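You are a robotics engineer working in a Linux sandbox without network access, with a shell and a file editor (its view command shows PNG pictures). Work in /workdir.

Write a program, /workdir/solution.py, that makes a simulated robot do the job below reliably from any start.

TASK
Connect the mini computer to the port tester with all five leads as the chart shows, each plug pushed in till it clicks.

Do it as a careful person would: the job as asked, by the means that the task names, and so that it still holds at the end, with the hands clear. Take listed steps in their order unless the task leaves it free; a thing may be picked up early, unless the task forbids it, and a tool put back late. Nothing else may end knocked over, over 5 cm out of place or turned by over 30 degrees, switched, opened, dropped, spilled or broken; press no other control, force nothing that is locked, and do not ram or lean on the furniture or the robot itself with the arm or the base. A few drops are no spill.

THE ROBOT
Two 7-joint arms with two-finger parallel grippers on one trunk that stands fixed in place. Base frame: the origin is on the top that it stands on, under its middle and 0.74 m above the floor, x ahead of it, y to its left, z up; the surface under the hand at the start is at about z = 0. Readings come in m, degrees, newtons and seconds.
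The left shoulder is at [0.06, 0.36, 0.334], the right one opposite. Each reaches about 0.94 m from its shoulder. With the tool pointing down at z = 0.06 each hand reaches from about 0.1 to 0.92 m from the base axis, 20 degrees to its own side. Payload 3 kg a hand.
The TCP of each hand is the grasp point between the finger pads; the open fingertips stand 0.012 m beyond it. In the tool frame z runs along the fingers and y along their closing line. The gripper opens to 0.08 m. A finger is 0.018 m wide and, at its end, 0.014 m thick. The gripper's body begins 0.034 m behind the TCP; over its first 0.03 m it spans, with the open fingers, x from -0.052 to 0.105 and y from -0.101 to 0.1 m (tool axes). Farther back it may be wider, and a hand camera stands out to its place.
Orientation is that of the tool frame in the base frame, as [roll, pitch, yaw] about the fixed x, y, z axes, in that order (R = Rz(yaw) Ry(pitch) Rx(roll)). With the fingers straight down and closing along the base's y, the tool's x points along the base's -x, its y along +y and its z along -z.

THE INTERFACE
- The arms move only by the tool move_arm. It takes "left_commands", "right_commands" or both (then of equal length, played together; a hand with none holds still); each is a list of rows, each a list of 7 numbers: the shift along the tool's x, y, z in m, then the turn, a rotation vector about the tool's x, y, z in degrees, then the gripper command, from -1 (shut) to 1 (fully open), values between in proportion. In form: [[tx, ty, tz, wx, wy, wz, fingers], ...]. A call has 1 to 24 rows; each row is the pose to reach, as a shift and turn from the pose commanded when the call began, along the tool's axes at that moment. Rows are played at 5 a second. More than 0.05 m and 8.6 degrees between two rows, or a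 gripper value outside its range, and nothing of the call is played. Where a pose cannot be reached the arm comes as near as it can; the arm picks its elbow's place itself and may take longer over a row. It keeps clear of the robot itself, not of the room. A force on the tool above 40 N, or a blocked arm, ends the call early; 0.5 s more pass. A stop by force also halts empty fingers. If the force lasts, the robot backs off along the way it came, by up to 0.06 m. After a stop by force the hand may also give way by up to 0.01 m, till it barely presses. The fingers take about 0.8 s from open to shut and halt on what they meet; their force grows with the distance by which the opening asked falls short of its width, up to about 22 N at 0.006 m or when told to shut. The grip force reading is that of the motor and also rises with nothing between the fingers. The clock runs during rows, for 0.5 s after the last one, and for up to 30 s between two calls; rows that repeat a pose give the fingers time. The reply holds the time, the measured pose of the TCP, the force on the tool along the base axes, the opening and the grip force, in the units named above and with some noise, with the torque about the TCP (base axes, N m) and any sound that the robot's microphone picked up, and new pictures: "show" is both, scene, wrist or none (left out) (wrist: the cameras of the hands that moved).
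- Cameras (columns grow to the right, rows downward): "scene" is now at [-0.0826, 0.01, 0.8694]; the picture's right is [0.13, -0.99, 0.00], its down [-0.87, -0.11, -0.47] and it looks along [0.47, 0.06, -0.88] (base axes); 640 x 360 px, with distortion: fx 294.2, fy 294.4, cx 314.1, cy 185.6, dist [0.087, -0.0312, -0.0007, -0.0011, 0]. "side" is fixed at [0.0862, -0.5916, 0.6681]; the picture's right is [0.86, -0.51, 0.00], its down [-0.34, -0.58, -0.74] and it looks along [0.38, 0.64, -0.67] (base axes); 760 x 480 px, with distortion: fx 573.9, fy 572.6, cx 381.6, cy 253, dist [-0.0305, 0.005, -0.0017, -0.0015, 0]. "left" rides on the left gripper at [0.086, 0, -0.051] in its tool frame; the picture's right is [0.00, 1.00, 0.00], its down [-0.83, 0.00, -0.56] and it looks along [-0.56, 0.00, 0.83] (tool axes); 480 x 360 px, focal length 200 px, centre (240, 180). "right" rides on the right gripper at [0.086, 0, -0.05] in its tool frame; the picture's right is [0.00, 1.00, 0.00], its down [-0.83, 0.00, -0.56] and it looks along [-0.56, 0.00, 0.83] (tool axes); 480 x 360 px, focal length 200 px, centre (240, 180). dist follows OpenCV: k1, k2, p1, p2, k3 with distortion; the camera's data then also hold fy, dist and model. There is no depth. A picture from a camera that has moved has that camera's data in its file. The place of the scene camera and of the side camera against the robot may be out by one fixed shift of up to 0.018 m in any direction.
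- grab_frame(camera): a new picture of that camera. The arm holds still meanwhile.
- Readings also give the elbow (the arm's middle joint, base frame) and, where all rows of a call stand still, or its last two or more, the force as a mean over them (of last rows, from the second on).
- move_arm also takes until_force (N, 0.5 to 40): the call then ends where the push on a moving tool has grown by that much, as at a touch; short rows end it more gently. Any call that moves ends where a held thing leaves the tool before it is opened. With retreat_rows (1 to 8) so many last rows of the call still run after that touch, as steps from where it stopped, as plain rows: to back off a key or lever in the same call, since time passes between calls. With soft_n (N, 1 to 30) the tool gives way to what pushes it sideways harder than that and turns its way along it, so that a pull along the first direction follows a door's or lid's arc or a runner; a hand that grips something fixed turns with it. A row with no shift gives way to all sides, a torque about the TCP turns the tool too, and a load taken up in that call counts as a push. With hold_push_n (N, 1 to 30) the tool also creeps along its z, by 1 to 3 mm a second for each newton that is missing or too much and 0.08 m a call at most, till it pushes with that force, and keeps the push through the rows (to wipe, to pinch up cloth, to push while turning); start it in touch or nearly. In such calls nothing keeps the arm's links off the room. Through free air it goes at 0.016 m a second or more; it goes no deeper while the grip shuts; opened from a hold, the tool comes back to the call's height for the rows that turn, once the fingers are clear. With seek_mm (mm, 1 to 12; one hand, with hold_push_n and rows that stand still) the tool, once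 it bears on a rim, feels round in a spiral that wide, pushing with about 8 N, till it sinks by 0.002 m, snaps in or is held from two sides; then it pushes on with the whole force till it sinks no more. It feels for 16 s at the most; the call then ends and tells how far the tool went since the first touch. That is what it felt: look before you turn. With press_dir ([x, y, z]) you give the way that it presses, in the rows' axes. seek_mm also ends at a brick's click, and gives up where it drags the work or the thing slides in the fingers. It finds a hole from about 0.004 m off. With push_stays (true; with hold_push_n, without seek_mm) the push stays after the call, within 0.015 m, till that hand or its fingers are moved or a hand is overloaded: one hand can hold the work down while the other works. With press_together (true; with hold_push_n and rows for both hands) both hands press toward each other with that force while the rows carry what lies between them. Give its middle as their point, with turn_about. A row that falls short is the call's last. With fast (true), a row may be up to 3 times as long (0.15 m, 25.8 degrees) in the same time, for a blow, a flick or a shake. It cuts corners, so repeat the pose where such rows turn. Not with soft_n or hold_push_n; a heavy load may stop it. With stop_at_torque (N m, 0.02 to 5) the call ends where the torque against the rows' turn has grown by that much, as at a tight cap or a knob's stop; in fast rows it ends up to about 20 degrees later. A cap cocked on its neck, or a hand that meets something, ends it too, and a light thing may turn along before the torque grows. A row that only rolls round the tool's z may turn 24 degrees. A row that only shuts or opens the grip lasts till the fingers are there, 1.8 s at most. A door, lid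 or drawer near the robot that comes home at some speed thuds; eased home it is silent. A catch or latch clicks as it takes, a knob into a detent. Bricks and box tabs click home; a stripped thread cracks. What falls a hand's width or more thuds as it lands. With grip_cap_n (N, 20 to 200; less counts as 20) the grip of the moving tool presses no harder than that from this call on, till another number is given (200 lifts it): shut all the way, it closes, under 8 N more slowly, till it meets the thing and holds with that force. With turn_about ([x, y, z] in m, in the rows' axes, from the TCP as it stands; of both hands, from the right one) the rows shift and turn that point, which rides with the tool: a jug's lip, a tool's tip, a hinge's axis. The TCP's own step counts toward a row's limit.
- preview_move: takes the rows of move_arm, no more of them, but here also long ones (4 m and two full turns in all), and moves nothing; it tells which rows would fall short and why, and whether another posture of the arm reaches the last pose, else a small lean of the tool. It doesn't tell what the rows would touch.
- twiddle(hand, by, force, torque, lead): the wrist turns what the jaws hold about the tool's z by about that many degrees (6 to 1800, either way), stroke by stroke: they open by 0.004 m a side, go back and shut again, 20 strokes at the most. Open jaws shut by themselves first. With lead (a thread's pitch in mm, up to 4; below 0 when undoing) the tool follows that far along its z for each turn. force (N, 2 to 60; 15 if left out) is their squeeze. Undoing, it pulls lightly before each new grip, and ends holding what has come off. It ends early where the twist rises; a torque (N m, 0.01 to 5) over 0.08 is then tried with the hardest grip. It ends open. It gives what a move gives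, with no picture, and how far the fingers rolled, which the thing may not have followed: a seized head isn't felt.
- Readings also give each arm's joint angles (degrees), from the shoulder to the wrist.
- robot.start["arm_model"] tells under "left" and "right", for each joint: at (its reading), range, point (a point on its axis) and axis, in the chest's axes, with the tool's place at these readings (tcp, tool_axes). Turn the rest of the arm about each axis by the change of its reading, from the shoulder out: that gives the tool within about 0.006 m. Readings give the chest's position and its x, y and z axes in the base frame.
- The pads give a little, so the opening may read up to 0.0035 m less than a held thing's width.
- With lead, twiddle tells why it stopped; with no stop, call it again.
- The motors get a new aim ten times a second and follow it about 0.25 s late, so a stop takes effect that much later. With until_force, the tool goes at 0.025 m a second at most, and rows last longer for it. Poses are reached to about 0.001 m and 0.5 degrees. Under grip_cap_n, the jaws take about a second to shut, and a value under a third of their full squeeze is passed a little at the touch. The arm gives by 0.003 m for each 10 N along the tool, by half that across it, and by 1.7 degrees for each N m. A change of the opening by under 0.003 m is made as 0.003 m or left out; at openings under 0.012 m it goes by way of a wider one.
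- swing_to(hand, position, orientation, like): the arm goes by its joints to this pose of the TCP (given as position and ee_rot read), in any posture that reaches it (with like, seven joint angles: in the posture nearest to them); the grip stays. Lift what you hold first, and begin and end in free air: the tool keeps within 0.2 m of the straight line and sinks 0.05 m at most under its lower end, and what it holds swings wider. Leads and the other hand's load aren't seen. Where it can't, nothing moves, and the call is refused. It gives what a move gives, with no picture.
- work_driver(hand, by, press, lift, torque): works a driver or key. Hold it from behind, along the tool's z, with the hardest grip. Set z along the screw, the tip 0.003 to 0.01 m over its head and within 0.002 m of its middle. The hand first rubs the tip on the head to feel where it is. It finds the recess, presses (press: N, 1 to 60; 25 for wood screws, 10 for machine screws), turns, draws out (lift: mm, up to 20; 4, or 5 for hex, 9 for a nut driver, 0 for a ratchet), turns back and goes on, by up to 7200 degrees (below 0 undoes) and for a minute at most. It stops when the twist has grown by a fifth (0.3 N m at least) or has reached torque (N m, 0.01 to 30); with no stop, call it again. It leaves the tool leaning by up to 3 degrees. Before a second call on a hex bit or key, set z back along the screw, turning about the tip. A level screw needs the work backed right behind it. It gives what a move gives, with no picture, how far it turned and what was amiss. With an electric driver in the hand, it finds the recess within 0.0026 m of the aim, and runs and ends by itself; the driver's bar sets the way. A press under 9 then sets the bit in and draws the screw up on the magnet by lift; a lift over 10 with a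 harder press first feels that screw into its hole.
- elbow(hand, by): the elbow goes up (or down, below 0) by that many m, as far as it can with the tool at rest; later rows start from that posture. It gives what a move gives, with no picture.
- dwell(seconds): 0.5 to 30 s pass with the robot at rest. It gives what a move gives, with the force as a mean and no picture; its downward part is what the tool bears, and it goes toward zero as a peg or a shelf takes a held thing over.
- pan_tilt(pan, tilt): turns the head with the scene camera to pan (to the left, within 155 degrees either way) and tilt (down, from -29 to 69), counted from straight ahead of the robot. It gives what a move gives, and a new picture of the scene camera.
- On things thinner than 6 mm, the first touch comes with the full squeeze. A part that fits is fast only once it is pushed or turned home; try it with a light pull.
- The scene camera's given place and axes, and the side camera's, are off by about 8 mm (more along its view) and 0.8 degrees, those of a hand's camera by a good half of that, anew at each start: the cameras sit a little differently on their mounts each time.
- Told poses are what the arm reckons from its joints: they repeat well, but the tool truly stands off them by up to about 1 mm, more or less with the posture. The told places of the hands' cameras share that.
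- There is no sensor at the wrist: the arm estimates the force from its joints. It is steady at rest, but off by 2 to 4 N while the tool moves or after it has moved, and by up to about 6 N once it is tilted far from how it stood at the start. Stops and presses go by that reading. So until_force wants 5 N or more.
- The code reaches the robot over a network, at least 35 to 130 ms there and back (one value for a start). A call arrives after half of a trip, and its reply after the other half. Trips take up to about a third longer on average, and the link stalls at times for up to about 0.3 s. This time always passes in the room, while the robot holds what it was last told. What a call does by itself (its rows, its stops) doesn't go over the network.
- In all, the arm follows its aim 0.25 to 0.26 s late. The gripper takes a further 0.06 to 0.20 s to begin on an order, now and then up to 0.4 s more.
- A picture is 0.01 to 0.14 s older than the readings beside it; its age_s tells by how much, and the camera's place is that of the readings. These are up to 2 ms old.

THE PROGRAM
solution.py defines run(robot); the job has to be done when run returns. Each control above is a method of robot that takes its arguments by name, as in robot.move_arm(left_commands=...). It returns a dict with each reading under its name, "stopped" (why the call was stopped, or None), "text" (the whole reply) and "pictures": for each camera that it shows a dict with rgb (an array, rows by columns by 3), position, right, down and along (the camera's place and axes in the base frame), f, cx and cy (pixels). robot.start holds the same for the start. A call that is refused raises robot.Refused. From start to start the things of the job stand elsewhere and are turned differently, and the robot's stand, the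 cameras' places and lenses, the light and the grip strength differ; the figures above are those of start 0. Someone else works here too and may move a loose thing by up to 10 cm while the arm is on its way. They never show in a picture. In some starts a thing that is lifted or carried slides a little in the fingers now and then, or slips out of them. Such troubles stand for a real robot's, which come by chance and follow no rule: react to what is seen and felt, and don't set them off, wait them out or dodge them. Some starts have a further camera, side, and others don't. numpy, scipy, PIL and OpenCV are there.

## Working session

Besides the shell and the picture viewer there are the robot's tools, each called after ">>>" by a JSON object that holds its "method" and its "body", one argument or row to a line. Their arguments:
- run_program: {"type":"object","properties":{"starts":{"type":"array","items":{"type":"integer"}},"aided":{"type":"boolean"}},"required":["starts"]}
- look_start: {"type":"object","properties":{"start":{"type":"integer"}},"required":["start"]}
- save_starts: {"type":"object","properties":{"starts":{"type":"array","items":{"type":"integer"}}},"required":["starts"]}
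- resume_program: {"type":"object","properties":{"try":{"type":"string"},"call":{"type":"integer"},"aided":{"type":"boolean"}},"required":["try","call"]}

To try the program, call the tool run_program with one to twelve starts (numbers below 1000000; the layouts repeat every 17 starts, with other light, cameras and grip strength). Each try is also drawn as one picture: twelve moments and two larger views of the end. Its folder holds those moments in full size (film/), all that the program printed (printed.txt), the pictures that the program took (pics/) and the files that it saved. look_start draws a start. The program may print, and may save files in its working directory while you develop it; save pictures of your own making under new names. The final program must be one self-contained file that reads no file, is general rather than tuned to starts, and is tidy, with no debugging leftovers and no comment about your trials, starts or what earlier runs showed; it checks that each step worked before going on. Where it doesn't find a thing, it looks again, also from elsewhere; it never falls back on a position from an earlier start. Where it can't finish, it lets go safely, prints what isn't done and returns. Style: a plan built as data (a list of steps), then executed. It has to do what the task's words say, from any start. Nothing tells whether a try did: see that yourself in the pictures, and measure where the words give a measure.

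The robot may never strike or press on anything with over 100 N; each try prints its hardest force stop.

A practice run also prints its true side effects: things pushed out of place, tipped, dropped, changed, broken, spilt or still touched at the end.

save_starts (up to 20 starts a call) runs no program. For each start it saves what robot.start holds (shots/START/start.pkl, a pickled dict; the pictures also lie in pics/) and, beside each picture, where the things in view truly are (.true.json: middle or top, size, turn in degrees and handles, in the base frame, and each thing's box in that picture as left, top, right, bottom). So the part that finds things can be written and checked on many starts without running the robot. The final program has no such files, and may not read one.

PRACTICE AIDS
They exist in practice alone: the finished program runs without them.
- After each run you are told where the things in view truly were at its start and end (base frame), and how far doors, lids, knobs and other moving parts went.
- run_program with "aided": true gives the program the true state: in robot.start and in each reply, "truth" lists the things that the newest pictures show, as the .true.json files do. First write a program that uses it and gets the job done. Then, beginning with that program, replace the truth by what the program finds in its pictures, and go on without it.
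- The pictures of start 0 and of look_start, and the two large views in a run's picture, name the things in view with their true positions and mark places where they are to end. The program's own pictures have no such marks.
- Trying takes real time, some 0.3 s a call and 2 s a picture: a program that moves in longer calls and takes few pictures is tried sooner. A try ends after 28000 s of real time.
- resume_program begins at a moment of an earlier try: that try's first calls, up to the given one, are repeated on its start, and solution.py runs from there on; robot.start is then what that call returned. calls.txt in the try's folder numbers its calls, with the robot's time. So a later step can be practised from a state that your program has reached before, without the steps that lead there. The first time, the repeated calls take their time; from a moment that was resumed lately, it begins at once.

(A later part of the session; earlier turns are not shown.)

View /workdir/v/a.png

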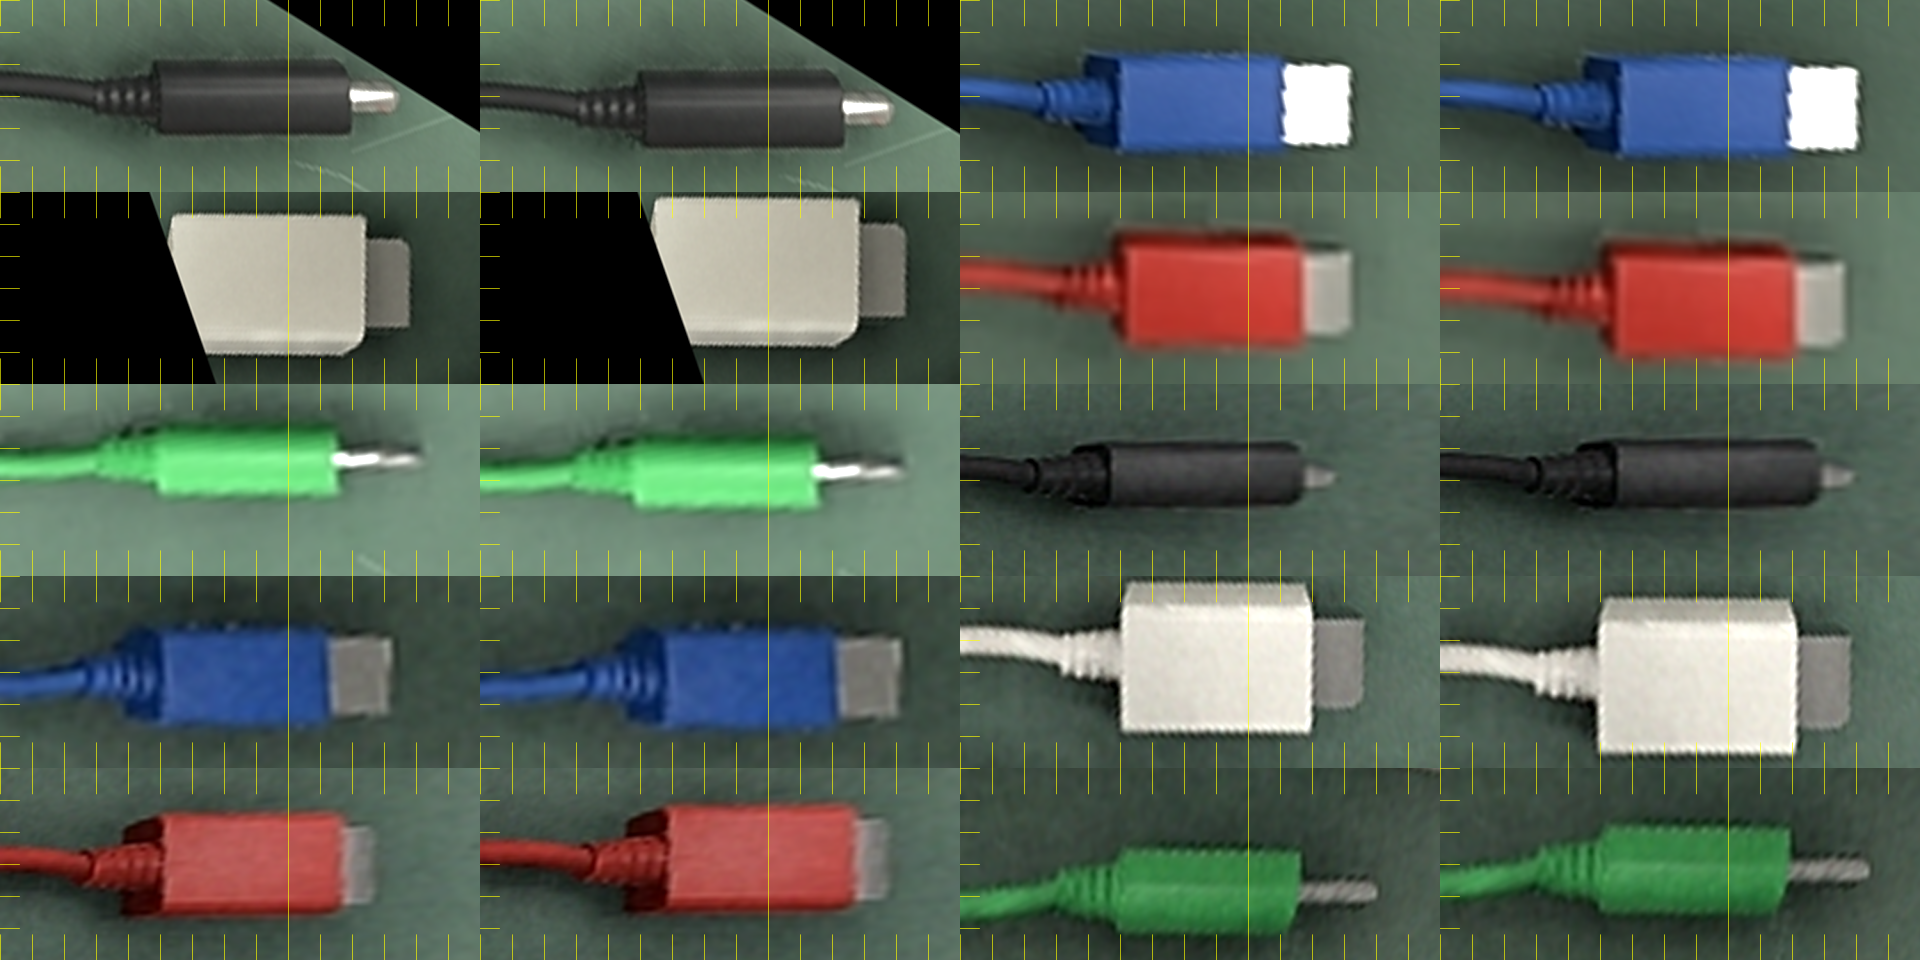

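```bash
cd /workdir; ls -la . src dev runs; cat src/a_head.py
```

```text
.:
total 56
drwxr-xr-x  9 agent agent  4096 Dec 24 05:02 .
drwxr-xr-x 22 root  root   4096 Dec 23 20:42 ..
drwxr-xr-x  2 agent agent  4096 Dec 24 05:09 dev
drwxr-xr-x  2 agent agent  4096 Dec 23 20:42 pics
drwxr-xr-x  8 agent agent  4096 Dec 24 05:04 runs
drwxr-xr-x 19 agent agent  4096 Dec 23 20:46 shots
-rw-r--r--  1 agent agent 18107 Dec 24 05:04 solution.py
drwxr-xr-x  2 agent agent  4096 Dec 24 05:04 src
drwxr-xr-x  3 agent agent  4096 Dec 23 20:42 start0
drwxr-xr-x  2 agent agent  4096 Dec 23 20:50 v

dev:
total 52
drwxr-xr-x 2 agent agent 4096 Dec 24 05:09 .
drwxr-xr-x 9 agent agent 4096 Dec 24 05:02 ..
-rw-r--r-- 1 agent agent 4192 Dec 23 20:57 ba0.py
-rw-r--r-- 1 agent agent 2200 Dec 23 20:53 base.py
-rw-r--r-- 1 agent agent  567 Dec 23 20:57 cal0.pkl
-rw-r--r-- 1 agent agent  220 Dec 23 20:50 crop.py
-rw-r--r-- 1 agent agent  830 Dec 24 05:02 lib.py
-rw-r--r-- 1 agent agent  620 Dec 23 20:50 mos.py
-rw-r--r-- 1 agent agent  712 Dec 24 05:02 t1.py
-rw-r--r-- 1 agent agent 1718 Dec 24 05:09 t2.py
-rw-r--r-- 1 agent agent  830 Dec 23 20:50 util.py
-rw-r--r-- 1 agent agent 1110 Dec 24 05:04 watch.py

runs:
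total 32
drwxr-xr-x 8 agent agent 4096 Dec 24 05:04 .
drwxr-xr-x 9 agent agent 4096 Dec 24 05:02 ..
drwxr-xr-x 4 agent agent 4096 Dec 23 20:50 002_start0
drwxr-xr-x 4 agent agent 4096 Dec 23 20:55 003_start0
drwxr-xr-x 4 agent agent 4096 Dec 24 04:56 004_start0
drwxr-xr-x 4 agent agent 4096 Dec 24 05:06 005_start0
drwxr-xr-x 4 agent agent 4096 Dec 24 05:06 005_start14
drwxr-xr-x 4 agent agent 4096 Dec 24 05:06 005_start8

src:
total 32
drwxr-xr-x 2 agent agent 4096 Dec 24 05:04 .
drwxr-xr-x 9 agent agent 4096 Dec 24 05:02 ..
-rw-r--r-- 1 agent agent 4889 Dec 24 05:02 a_head.py
-rw-r--r-- 1 agent agent 4502 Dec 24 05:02 b_panel.py
-rw-r--r-- 1 agent agent 4542 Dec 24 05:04 e_arm.py
"""Connect the mini computer to the port tester with the five leads.

Each hand camera is first calibrated on the ten sockets.  The mat is then surveyed from
above, a short plan (a list of steps) is made for the plug that lies best, and the plan is
executed with a check after every step.  This repeats until all ten plugs have clicked in.
"""
from dataclasses import dataclass, field

import cv2
import numpy as np
from scipy import ndimage
from scipy.optimize import least_squares
from scipy.spatial.transform import Rotation

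# ---------------------------------------------------------------- the things of the job

HANDS = ("left", "right")
SIDE = {"left": 1, "right": -1}
OTHER = {"left": "right", "right": "left"}

CHART = {"black": "POWER", "blue": "NETWORK", "white": "SCREEN", "red": "USB", "green": "SOUND"}
HOLE_SIZE = {"POWER": (0.0066, None), "NETWORK": (0.0132, 0.0094), "SCREEN": (0.0152, 0.0059),
             "USB": (0.0135, 0.0059), "SOUND": (0.0046, None)}

# The panel frame: origin on the mat between the two front faces, x into the boxes, y to the left.
BOXES = {"computer": dict(y=0.112, height=0.056, ports=("POWER", "NETWORK", "SCREEN", "USB", "SOUND")),
         "tester": dict(y=-0.112, height=0.078, ports=("SCREEN", "POWER", "SOUND", "NETWORK", "USB"))}
BOX_WIDTH, BOX_DEPTH = 0.2, 0.11
SOCKET_PITCH, SOCKET_HEIGHT = 0.036, 0.030
SOCKETS = {(name, port): np.array([0.0, box["y"] + (2 - i) * SOCKET_PITCH, SOCKET_HEIGHT])
           for name, box in BOXES.items() for i, port in enumerate(box["ports"])}

UP = np.array([0.0, 0.0, 1.0])


class Setback(Exception):
    """A step did not work; the hand lets go and the work is planned anew."""


# ---------------------------------------------------------------- geometry

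def turn(axis, degrees):
    return Rotation.from_euler(axis, degrees, degrees=True).as_matrix()


def angle_between(a, b):
    return np.degrees(Rotation.from_matrix(a.T @ b).magnitude())


def wrap(degrees):
    return (degrees + 180.0) % 360.0 - 180.0


def towards(heading):
    return np.array([np.cos(np.radians(heading)), np.sin(np.radians(heading)), 0.0])


def tool_down(heading=0.0, lean=0.0, roll=0.0):
    """Tool axes with the fingers down and the camera facing `heading`; `lean` tips the fingers that way."""
    return turn("z", heading) @ turn("x", roll) @ turn("y", -lean) @ np.diag([-1.0, 1.0, -1.0])


@dataclass
class Pose:
    p: np.ndarray
    R: np.ndarray

    def __post_init__(self):
        self.p = np.array(self.p, float)

    def __matmul__(self, other):
        return Pose(self.p + self.R @ other.p, self.R @ other.R)

    def inverse(self):
        return Pose(-self.R.T @ self.p, self.R.T)

    def apply(self, points):
        return np.asarray(points) @ self.R.T + self.p

    def local(self, points):
        return (np.asarray(points) - self.p) @ self.R

    def shifted(self, by):
        return Pose(self.p + by, self.R)

    def nudged(self, x):
        """This pose moved by a small shift x[:3] and turn x[3:6] in its own axes."""
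        return self @ Pose(x[:3], Rotation.from_rotvec(x[3:6]).as_matrix())

    @property
    def heading(self):
        return np.degrees(np.arctan2(self.R[1, 0], self.R[0, 0]))


@dataclass
class View:
    """A picture of a hand camera with the camera's pose (x right, y down, z along the view)."""
    rgb: np.ndarray
    pose: Pose
    f: float
    centre: np.ndarray

    @classmethod
    def of(cls, picture):
        u, _, vt = np.linalg.svd(np.stack([picture["right"], picture["down"], picture["along"]], 1))
        return cls(np.asarray(picture["rgb"], np.float32), Pose(picture["position"], u @ vt),
                   picture["f"], np.array([picture["cx"], picture["cy"]]) - 0.5)

    def remounted(self, mount):
        return View(self.rgb, self.pose.nudged(mount), self.f, self.centre)

    def project(self, points):
        q = self.pose.local(points)
        return self.f * q[..., :2] / np.maximum(q[..., 2:], 1e-4) + self.centre

    def on_level(self, pixels, z):
        """Where the rays through these pixels meet the height z."""
        q = (np.asarray(pixels, float) - self.centre) / self.f
        rays = np.concatenate([q, np.ones_like(q[..., :1])], -1) @ self.pose.R.T
        return self.pose.p + rays * ((z - self.pose.p[2]) / np.minimum(rays[..., 2:], -1e-4))

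    def inside(self, pixels, border=2):
        h, w = self.rgb.shape[:2]
        u, v = pixels[..., 0], pixels[..., 1]
        return (u > border) & (u < w - 1 - border) & (v > border) & (v < h - 1 - border)


def sample(image, pixels):
    """The image's values at a two-dimensional array of pixel positions."""
    return cv2.remap(image, np.clip(pixels, -9, 9999).astype(np.float32), None, cv2.INTER_LINEAR,
                     borderMode=cv2.BORDER_REPLICATE)


def face_grid(ys, zs):
    y, z = np.meshgrid(ys, zs)
    return np.stack([np.zeros_like(y), y, z], -1)
```

```bash
cd /workdir; cat src/b_panel.py src/e_arm.py; cat dev/watch.py dev/lib.py dev/t2.py dev/mos.py
```

```text
# ---------------------------------------------------------------- finding the boxes and their sockets

def hole_shape(port, y, z):
    width, height = HOLE_SIZE[port]
    if height is None:
        return np.hypot(y, z) < width / 2
    return (abs(y) < width / 2) & (abs(z) < height / 2)


def face_pattern(points):
    """The brightness to expect on the front faces: dark case, beige case, pale strips, black holes."""
    y, z = points[..., 1], points[..., 2]
    pattern = np.full(y.shape, 0.3, np.float32)
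    for name, box in BOXES.items():
        pattern[abs(y - box["y"]) < BOX_WIDTH / 2] = 0.1 if name == "computer" else 0.65
        pattern[(abs(y - box["y"]) < 0.09) & (abs(z - SOCKET_HEIGHT) < 0.0095)] = 0.8
    for (_, port), place in SOCKETS.items():
        pattern[hole_shape(port, y - place[1], z - place[2])] = 0.1
    return pattern


def search_panel(view):
    """The panel frame that best explains a view of both front faces, and how well (up to 1)."""
    cell = 0.002
    half = BOXES["computer"]["y"] + BOX_WIDTH / 2
    fine = face_pattern(face_grid(np.arange(-half, half, cell / 4), np.arange(0.004, 0.048, cell / 4)))
    pattern = cv2.resize(cv2.GaussianBlur(fine, (0, 0), 3), None, fx=0.25, fy=0.25, interpolation=cv2.INTER_AREA)
    grey = np.sqrt(view.rgb.mean(2))
    ys, zs = np.arange(-0.5, 0.5, cell), np.arange(-0.01, 0.062, cell)
    grid = face_grid(ys, zs)

    def match(x, heading):
        frame = Pose([x, view.pose.p[1], 0.0], turn("z", heading))
        face = sample(grey, view.project(frame.apply(grid)))
        _, score, _, (col, row) = cv2.minMaxLoc(cv2.matchTemplate(face, pattern, cv2.TM_CCOEFF_NORMED))
        offset = [0.0, ys[col] + half - 0.375 * cell, zs[row] - 0.004 - 0.375 * cell]
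        return score, x, heading, Pose(frame.apply(offset), frame.R)

    first = lambda found: found[0]
    start = view.pose.p[0]
    _, x, heading, _ = max((match(x, a) for x in np.arange(start + 0.08, start + 0.42, 0.008)
                            for a in range(-20, 21, 2)), key=first)
    score, _, _, frame = max((match(x + dx, heading + da) for dx in np.arange(-0.008, 0.0081, 0.002)
                              for da in np.arange(-1.5, 1.6, 0.5)), key=first)
    return frame, score


def find_hole(view, grey, panel, socket, reach):
    """The pixel of an empty socket's middle if it is seen within `reach` of where it should be."""
    cell = 0.0003
    place = SOCKETS[socket]
    ys, zs = np.arange(-44, 45) * cell, np.arange(-26, 27) * cell
    pad = int(reach / cell)
    grid = face_grid(np.arange(-44 - pad, 45 + pad) * cell, np.arange(-26 - pad, 27 + pad) * cell)
    pixels = view.project(panel.apply(place + grid))
    if not view.inside(pixels[pad:-pad, pad:-pad]).all():
        return None
    pixel_size = view.pose.local(panel.apply(place))[2] / view.f
    shape = hole_shape(socket[1], *np.meshgrid(ys, zs)).astype(np.float32)
    pattern = -cv2.GaussianBlur(shape, (0, 0), 0.9 * pixel_size / cell)
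    scores = cv2.matchTemplate(sample(grey, pixels), pattern, cv2.TM_CCOEFF_NORMED)
    _, score, _, (col, row) = cv2.minMaxLoc(scores)
    if score < 0.8 or not (0 < col < 2 * pad and 0 < row < 2 * pad):
        return None
    peak = lambda a, b, c: 0.5 * (a - c) / min(a - 2 * b + c, -1e-9)
    dy = (col - pad + peak(*scores[row, col - 1:col + 2])) * cell
    dz = (row - pad + peak(*scores[row - 1:row + 2, col])) * cell
    return view.project(panel.apply(place + [0.0, dy, dz]))


def find_holes(view, panel, reach, sockets=SOCKETS):
    grey = view.rgb.mean(2)
    found = {socket: find_hole(view, grey, panel, socket, reach) for socket in sockets}
    return {socket: pixel for socket, pixel in found.items() if pixel is not None}


def calibrate(sightings, panel, mount):
    """Fit the camera's place on its mount and the panel frame to (view, holes) pairs from one hand."""
    def frame(x):
        return Pose(x[6:9], turn("z", np.degrees(x[9])))

    def misfit(x):
        panel_now = frame(x)
        errors = [(view.remounted(x[:6]).project(panel_now.apply([SOCKETS[s] for s in holes]))
                   - list(holes.values())).ravel() for view, holes in sightings if holes]
        return np.concatenate(errors + [0.3 * x[:6] / [0.005, 0.005, 0.009, 0.01, 0.01, 0.01], [0.3 * x[8] / 0.001]])

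    fit = least_squares(misfit, np.r_[mount, panel.p, np.radians(panel.heading)], loss="soft_l1", f_scale=0.4,
                        x_scale=0.001)
    return frame(fit.x), fit.x[:6], np.median(abs(fit.fun))


# ---------------------------------------------------------------- the arms

class Arm:
    """One arm with its gripper and its hand camera."""

    def __init__(self, rig, hand):
        self.rig, self.hand, self.side = rig, hand, SIDE[hand]
        self.opening = 0.08
        self.mount = np.zeros(6)
        self.panel = None
        self.parked = False
        self.shoulder = np.array(rig.robot.start["arm_model"][hand]["point"][0]) + rig.reply["chest position"]

    def reading(self, name):
        return self.rig.reply[f"{self.hand}_{name}"]

    @property
    def pose(self):
        return Pose(self.reading("position"), turn("xyz", self.reading("ee_rot")))

    @property
    def width(self):
        return self.reading("gripper_width")

    def row(self, start, pose):
        step = start.inverse() @ pose
        fingers = np.clip(self.opening / 0.04 - 1, -1, 1)
        return [float(v) for v in (*step.p, *Rotation.from_matrix(step.R).as_rotvec(degrees=True), fingers)]

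    def play(self, rows, **options):
        self.parked = False
        return self.rig.call("move_arm", **{f"{self.hand}_commands": rows}, **options)

    def move(self, *goals, step=0.04, swivel=8.0, rest=2, **options):
        """Go through the goals in straight lines; returns why the arm stopped early, or None."""
        path, here = [], self.pose
        for goal in goals:
            leg = here.inverse() @ goal
            spin = Rotation.from_matrix(leg.R).as_rotvec()
            count = int(max(1, np.ceil(np.linalg.norm(leg.p) / step), np.ceil(np.degrees(np.linalg.norm(spin)) / swivel)))
            path += [here.nudged(np.r_[leg.p, spin] * k / count) for k in range(1, count + 1)]
            here = goal
        path += [here] * rest
        for part in np.array_split(np.arange(len(path)), -(-len(path) // 24)):
            start = self.pose
            stopped = self.play([self.row(start, path[i]) for i in part], **options)["stopped"]
            if stopped:
                return stopped
            if self.off(path[part[-1]]) > 0.006:
                return "the pose is out of reach"
        return None

    def off(self, goal):
        """How far the tool is from a pose, a degree counting as a millimetre."""
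        pose = self.pose
        return max(np.linalg.norm(pose.p - goal.p), angle_between(pose.R, goal.R) / 1000)

    def go(self, *goals, **options):
        stopped = self.move(*goals, **options)
        if stopped:
            raise Setback(f"the {self.hand} arm stopped: {stopped}")

    def posture(self, pose):
        """Rough joint angles for a pose, with the elbow up and the wrist unflipped."""
        reach = pose.p - 0.2 * pose.R[:, 2] - self.shoulder
        azimuth = np.degrees(np.arctan2(reach[1], reach[0]))
        far = np.hypot(reach[0], reach[1])
        lift, bend = np.interp(far, [0.25, 0.5, 0.8], [-25, 10, 65]), np.interp(far, [0.25, 0.5, 0.8], [170, 135, 35])
        twist = wrap(azimuth - pose.heading - 180 + 45 * self.side)  - 45 * self.side
        return [float(v) for v in (-self.side * azimuth, lift, 0, bend, 0, 45, -self.side * twist)]

    def swing(self, pose):
        """Go to a pose in free air by the joints, which keeps the arm's posture plain."""
        self.parked = False
        angles = Rotation.from_matrix(pose.R).as_euler("xyz", degrees=True)
        try:
            reply = self.rig.call("swing_to", hand=self.hand, position=pose.p.tolist(), orientation=angles.tolist(),
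                                  like=self.posture(pose))
        except self.rig.robot.Refused as refusal:
            raise Setback(f"the {self.hand} arm cannot swing there: {refusal}")
        if reply["stopped"] or self.off(pose) > 0.01:
            raise Setback(f"the {self.hand} arm stopped: {reply['stopped']}")

    def grip(self, opening):
        self.opening = opening
        self.play([self.row(self.pose, self.pose)] * 2)

    def look(self):
        return View.of(self.rig.robot.grab_frame(camera=self.hand)["pictures"][self.hand]).remounted(self.mount)

    def park(self):
        if not self.parked:
            self.swing(Pose([self.shoulder[0] + 0.32, self.shoulder[1], 0.5], tool_down()))
            self.parked = True


class Rig:
    """The robot and its newest readings."""

    def __init__(self, robot):
        self.robot, self.reply = robot, robot.start
        self.arms = {hand: Arm(self, hand) for hand in HANDS}

    def call(self, control, **arguments):
        self.reply = getattr(self.robot, control)(**arguments)
        return self.reply


# ---- development watchdog
import time as _time, pickle as _pickle
class Budget(BaseException): pass
class Watch:
    def __init__(s, robot, calls, secs):
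        s._r, s._calls, s._secs, s._t0, s._n = robot, calls, secs, _time.time(), 0
        s.start, s.Refused = robot.start, robot.Refused
        s.log = []; s.spent = {}
    def __getattr__(s, name):
        f = getattr(s._r, name)
        def g(**kw):
            s._n += 1
            if s._n > s._calls or _time.time() - s._t0 > s._secs: raise Budget()
            t = _time.time()
            try: r = f(**kw)
            finally:
                e = s.spent.setdefault(name, [0, 0.0]); e[0] += 1; e[1] += _time.time() - t
            s.log.append((s._n, name, kw, {k: ({c: {a: b for a, b in p.items() if a != 'rgb'} for c, p in v.items()} if k == 'pictures' else v) for k, v in r.items() if k != 'text' or name == 'preview_move'}))
            return r
        return g
    def done(s):
        _pickle.dump(s.log, open('log.pkl', 'wb'))
        print('real %.0f s' % (_time.time() - s._t0), {k: (v[0], round(v[1])) for k, v in s.spent.items()})
import glob, json, pickle, sys, os
exec(''.join(open(f).read() for f in sorted(glob.glob('/workdir/src/*.py'))))
def load(base):
    if base.endswith('.png'): base=base[:-4]
    c=json.load(open(base+'.json')); c['rgb']=cv2.imread(base+'.png')[:,:,::-1].copy()
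    return View.of(c)
def show(path,ims,cols=3,gain=1.0):
    ims=[np.clip(np.asarray(i,np.float32)*gain,0,255).astype(np.uint8) for i in ims]
    ims=[np.dstack([i]*3) if i.ndim==2 else i for i in ims]
    h=max(i.shape[0] for i in ims); w=max(i.shape[1] for i in ims)
    ims=[cv2.copyMakeBorder(i,0,h-i.shape[0],0,w-i.shape[1],0) for i in ims]
    while len(ims)%cols: ims.append(np.zeros_like(ims[0]))
    cv2.imwrite(path,np.vstack([np.hstack(ims[i:i+cols]) for i in range(0,len(ims),cols)])[:,:,::-1])
np.set_printoptions(precision=2,suppress=True,linewidth=160)
exec(open('/workdir/dev/lib.py').read())
def runviews(d):
    info=pickle.load(open(d+'/info.pkl','rb')); out=[]
    files=[f for f in sorted(glob.glob(d+'/pics/*.png')) if not f.split('/')[-1].startswith('000') and 'scene' not in f]
    for f,(n,h,tag) in zip(files,info['tags']):
        out.append((tag,h,load(f).remounted(info['cal'][h][0]),f))
    return info,out
if __name__=='__main__':
  ims=[]
  for d,hh in (('runs/005_start0','right'),('runs/005_start14','left')):
    info,vs=runviews(d)
    for col in CHART:
        best=None
        for t in info['truth']:
            if t['name']!=col+' plug' or t['tilt']!=90 or t['foot_top_z'][1]>t['size'][1]+0.001: continue
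            for tag,h,v,f in vs:
                if h!=hh: continue
                c=np.array(t['centre']); q=v.project(c)
                if not v.inside(q,25) or q[1]>225: continue
                r=c-v.pose.p; cost=v.pose.local(c)[2]/(abs(r[2])/np.linalg.norm(r))**1.5
                if best is None or cost<best[0]: best=(cost,t,v)
        _,t,v=best
        for z in (t['size'][1],t['size'][1]/2):
            fr=Pose([*t['centre'][:2],z],turn('z',t['yaw']+90))
            a,b=np.meshgrid(np.arange(-450,300)*1e-4,np.arange(-150,150)*1e-4)
            im=cv2.remap(v.rgb,v.project(fr.apply(np.stack([a,b,0*a],-1))).astype(np.float32),None,cv2.INTER_CUBIC)*1.4
            im=np.ascontiguousarray(im)
            for x in range(0,750,50): cv2.line(im,(x,0),(x,300 if x==450 else 40),(255,255,0),1); cv2.line(im,(x,260),(x,300),(255,255,0),1)
            for y in range(0,300,50): cv2.line(im,(0,y),(30,y),(255,255,0),1)
            ims.append(cv2.resize(im,None,fx=0.64,fy=0.64,interpolation=cv2.INTER_AREA))
  show('v/a.png',ims,4)
import sys, cv2, numpy as np
def mosaic(files, out, cols=3, sc=1.0, size=(480,360)):
    ims=[]
    for f in files:
        im=cv2.imread(f) if isinstance(f,str) else f
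        im=cv2.resize(im,(int(size[0]*sc),int(size[1]*sc)),interpolation=cv2.INTER_CUBIC)
        if isinstance(f,str): cv2.putText(im,f.split('/')[-1],(5,15),0,0.5,(0,255,255),1)
        ims.append(im)
    while len(ims)%cols: ims.append(np.zeros_like(ims[0]))
    cv2.imwrite(out,np.vstack([np.hstack(ims[i:i+cols]) for i in range(0,len(ims),cols)]))
if __name__=='__main__':
    mosaic(sys.argv[4:],sys.argv[1],int(sys.argv[2]),float(sys.argv[3]))
```

```bash
cd /workdir; tail -n 75 solution.py; ls runs/005_start0/pics | head -80; cat runs/005_start0/printed.txt | head -40
```

```text
    def call(self, control, **arguments):
        self.reply = getattr(self.robot, control)(**arguments)
        return self.reply


# ---- development watchdog
import time as _time, pickle as _pickle
class Budget(BaseException): pass
class Watch:
    def __init__(s, robot, calls, secs):
        s._r, s._calls, s._secs, s._t0, s._n = robot, calls, secs, _time.time(), 0
        s.start, s.Refused = robot.start, robot.Refused
        s.log = []; s.spent = {}
    def __getattr__(s, name):
        f = getattr(s._r, name)
        def g(**kw):
            s._n += 1
            if s._n > s._calls or _time.time() - s._t0 > s._secs: raise Budget()
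            t = _time.time()
            try: r = f(**kw)
            finally:
                e = s.spent.setdefault(name, [0, 0.0]); e[0] += 1; e[1] += _time.time() - t
            s.log.append((s._n, name, kw, {k: ({c: {a: b for a, b in p.items() if a != 'rgb'} for c, p in v.items()} if k == 'pictures' else v) for k, v in r.items() if k != 'text' or name == 'preview_move'}))
            return r
        return g
    def done(s):
        _pickle.dump(s.log, open('log.pkl', 'wb'))
        print('real %.0f s' % (_time.time() - s._t0), {k: (v[0], round(v[1])) for k, v in s.spent.items()})

def collect(robot):
    rig = Rig(robot); A = rig.arms; tags = []
    def snap(a, tag):
        v = a.look(); tags.append((robot._n, a.hand, tag)); return v
    def sw(a, pose):
        t = rig.reply['clock']
        a.swing(pose); print('swing', a.hand, pose.p.round(3), 'like', np.round(a.posture(pose)), 'got', a.reading('joint angles'), round(a.off(pose) * 1000, 1), round(rig.reply['clock'] - t, 1))
    for a in A.values():
        a.go(Pose([min(a.pose.p[0], 0.5), a.pose.p[1], a.pose.p[2] + 0.08], tool_down()), rest=0); a.park(); print(a.reading('joint angles'), a.reading('elbow'))
    truth = robot.grab_frame(camera='scene')['truth']
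    if abs(robot.start['left_position'][0] - 0.5618) < 1e-3:
        for h in HANDS:
            for y in (0.05, 0.15, 0.25, 0.32, 0.38, 0.45):
                for x in (0.15, 0.2, 0.25, 0.3, 0.35, 0.45):
                    a = A[h]; g = Pose([x, y, 0.015], tool_down(90, 20))
                    print(h, x, y, robot.preview_move(**{h + '_commands': [a.row(a.pose, g.shifted(0.15 * UP)), a.row(a.pose, g)]})['text'][:260])
    panel = None
    for a in A.values():
        sw(a, Pose([0.30, 0.03 if panel is None else panel.p[1], 0.17], tool_down())); a.go(a.pose)
        v = snap(a, 'acq'); panel, score = search_panel(v); print('panel', panel.p, panel.heading, score)
        S = [(v, find_holes(v, panel, 0.006))]
        panel, mount, e = calibrate(S, panel, np.zeros(6))
        s = a.side
        for x, y, z, yaw, lean in [(-0.05, 0.112 * s, 0.075, 0, 20), (-0.075, 0.14 * s, 0.11, -35 * s, 10), (-0.075, -0.03 * s, 0.11, -35 * s, 15), (-0.05, -0.112 * s, 0.075, 0, 20), (-0.075, -0.15 * s, 0.11, 35 * s, 10)]:
            a.go(panel @ Pose([x, y, z], tool_down(yaw, lean)), rest=3)
            v = snap(a, 'cal'); S.append((v, find_holes(v.remounted(mount), panel, 0.009)))
            panel, mount, e = calibrate(S, panel, mount)
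        print(a.hand, [len(k[1]) for k in S], (panel.p * 1000).round(1), round(panel.heading, 2), (mount[:3] * 1000).round(1), np.degrees(mount[3:]).round(2), e)
        a.mount, a.panel = mount, panel
        a.go(a.pose.shifted([-0.02, 0, 0.06]), rest=0)
        sw(a, Pose([0.35, panel.p[1] + 0.21 * s, 0.16], tool_down(0, -25))); a.go(a.pose); snap(a, 'survey')
        a.go(Pose([0.35, panel.p[1] - 0.21 * s, 0.16], tool_down(0, -25)), rest=3); snap(a, 'survey')
        plugs = [t for t in truth if 'plug' in t['name'] and t['centre'][1] * s < 0 and np.hypot(t['centre'][0] - 0.06, abs(t['centre'][1]) - 0.36) > 0.23]
        for t in plugs[:3]:
            hd = wrap(t['yaw'] + 90)
            try:
                sw(a, Pose([*t['centre'][:2], 0.09], tool_down(hd, 20))); a.go(a.pose); snap(a, 'hover')
            except Setback as ex: print(ex)
        a.go(a.pose.shifted(0.08 * UP), rest=0); a.park()
    _pickle.dump(dict(tags=tags, truth=truth, cal={h: (A[h].mount, A[h].panel.p, A[h].panel.R) for h in HANDS}), open('info.pkl', 'wb'))

def run(robot):
    w = Watch(robot, 220, 600)
    try: collect(w)
    except Budget: print('BUDGET')
    finally: w.done()
000_left.json
000_left.png
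000_right.json
000_right.png
000_scene.json
000_scene.png
000_side.json
000_side.png
006_scene.json
006_scene.png
082_left.json
082_left.png
085_left.json
085_left.png
087_left.json
087_left.png
089_left.json
089_left.png
092_left.json
092_left.png
094_left.json
094_left.png
099_left.json
099_left.png
101_left.json
101_left.png
105_left.json
105_left.png
108_left.json
108_left.png
116_right.json
116_right.png
118_right.json
118_right.png
121_right.json
121_right.png
123_right.json
123_right.png
125_right.json
125_right.png
128_right.json
128_right.png
132_right.json
132_right.png
135_right.json
135_right.png
138_right.json
138_right.png
142_right.json
142_right.png
145_right.json
145_right.png
[0.4, -42.5, -0.2, 132.2, -0.2, 90.1, 0.1] [-0.0931, 0.3611, 0.6229]
[0.1, -42.3, 0.0, 132.2, 0.1, 90.0, 0.1] [-0.092, -0.36, 0.6231]
left 0.15 0.05 left hand would fall short: row 1, 2 (row 1: the arm would meet the robot's body; short by 0.045 m and 8.0 degrees; another posture of the arm reaches the last pose)
left 0.2 0.05 left hand would fall short: row 1, 2 (row 1: the arm would meet the robot's body; short by 0.019 m and 4.0 degrees; another posture of the arm reaches the last pose)
left 0.25 0.05 left hand would fall short: row 2 (row 2: the arm would meet the robot's body; short by 0.028 m and 0.0 degrees; another posture of the arm reaches the last pose)
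left 0.3 0.05 every row is in reach
left 0.35 0.05 every row is in reach
left 0.45 0.05 every row is in reach
left 0.15 0.15 left hand would fall short: row 2 (row 2: the arm would meet the robot's body; short by 0.028 m and 0.0 degrees; another posture of the arm reaches the last pose)
left 0.2 0.15 every row is in reach
left 0.25 0.15 every row is in reach
left 0.3 0.15 every row is in reach
left 0.35 0.15 every row is in reach
left 0.45 0.15 every row is in reach
left 0.15 0.25 left hand would fall short: row 1, 2 (row 1: joint 2, 4 at its end (1 is at the shoulder); short by 0.154 m and 33.0 degrees; another posture of the arm reaches the last pose)
left 0.2 0.25 left hand would fall short: row 1, 2 (row 1: joint 2, 4 at its end (1 is at the shoulder); short by 0.109 m and 25.0 degrees; another posture of the arm reaches the last pose)
left 0.25 0.25 every row is in reach
left 0.3 0.25 every row is in reach
left 0.35 0.25 every row is in reach
left 0.45 0.25 every row is in reach
left 0.15 0.32 left hand would fall short: row 1, 2 (row 1: joint 2, 4 at its end (1 is at the shoulder); short by 0.172 m and 38.0 degrees; no clear posture reaches the last pose from here)
left 0.2 0.32 left hand would fall short: row 1, 2 (row 1: joint 2, 4 at its end (1 is at the shoulder); short by 0.138 m and 33.0 degrees; no clear posture reaches the last pose from here)
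left 0.25 0.32 left hand would fall short: row 1, 2 (row 1: joint 2, 4 at its end (1 is at the shoulder); short by 0.094 m and 24.0 degrees; no clear posture reaches the last pose from here; it does with the tool turned by [-11.0, 10.0, 4.0] degrees about the base axes)
left 0.3 0.32 every row is in reach
left 0.35 0.32 every row is in reach
left 0.45 0.32 every row is in reach
left 0.15 0.38 left hand would fall short: row 1, 2 (row 1: joint 2, 4 at its end (1 is at the shoulder); short by 0.18 m and 40.0 degrees; no clear posture reaches the last pose from here)
left 0.2 0.38 left hand would fall short: row 1, 2 (row 1: joint 2, 4 at its end (1 is at the shoulder); short by 0.148 m and 35.0 degrees; no clear posture reaches the last pose from here)
left 0.25 0.38 left hand would fall short: row 1, 2 (row 1: the arm would meet the robot's body; short by 0.116 m and 30.0 degrees; no clear posture reaches the last pose from here; it does with the tool turned by [0.0, 14.0, 5.0] degrees about the base axes)
left 0.3 0.38 left hand would fall short: row 1, 2 (row 1: the arm would meet the robot's body; short by 0.068 m and 18.0 degrees; another posture of the arm reaches the last pose)
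left 0.35 0.38 every row is in reach
left 0.45 0.38 every row is in reach
left 0.15 0.45 left hand would fall short: row 1, 2 (row 1: the arm would meet the robot's body; short by 0.181 m and 40.0 degrees; no clear posture reaches the last pose from here)
left 0.2 0.45 left hand would fall short: row 1, 2 (row 1: the arm would meet the robot's body; short by 0.149 m and 35.0 degrees; no clear posture reaches the last pose from here)
left 0.25 0.45 left hand would fall short: row 1, 2 (row 1: the arm would meet the robot's body; short by 0.109 m and 27.0 degrees; another posture of the arm reaches the last pose)
left 0.3 0.45 left hand would fall short: row 1, 2 (row 1: the arm would meet the robot's body; short by 0.063 m and 16.0 degrees; another posture of the arm reaches the last pose)
left 0.35 0.45 every row is in reach
left 0.45 0.45 every row is in reach
right 0.15 0.05 every row is in reach
right 0.2 0.05 every row is in reach
```

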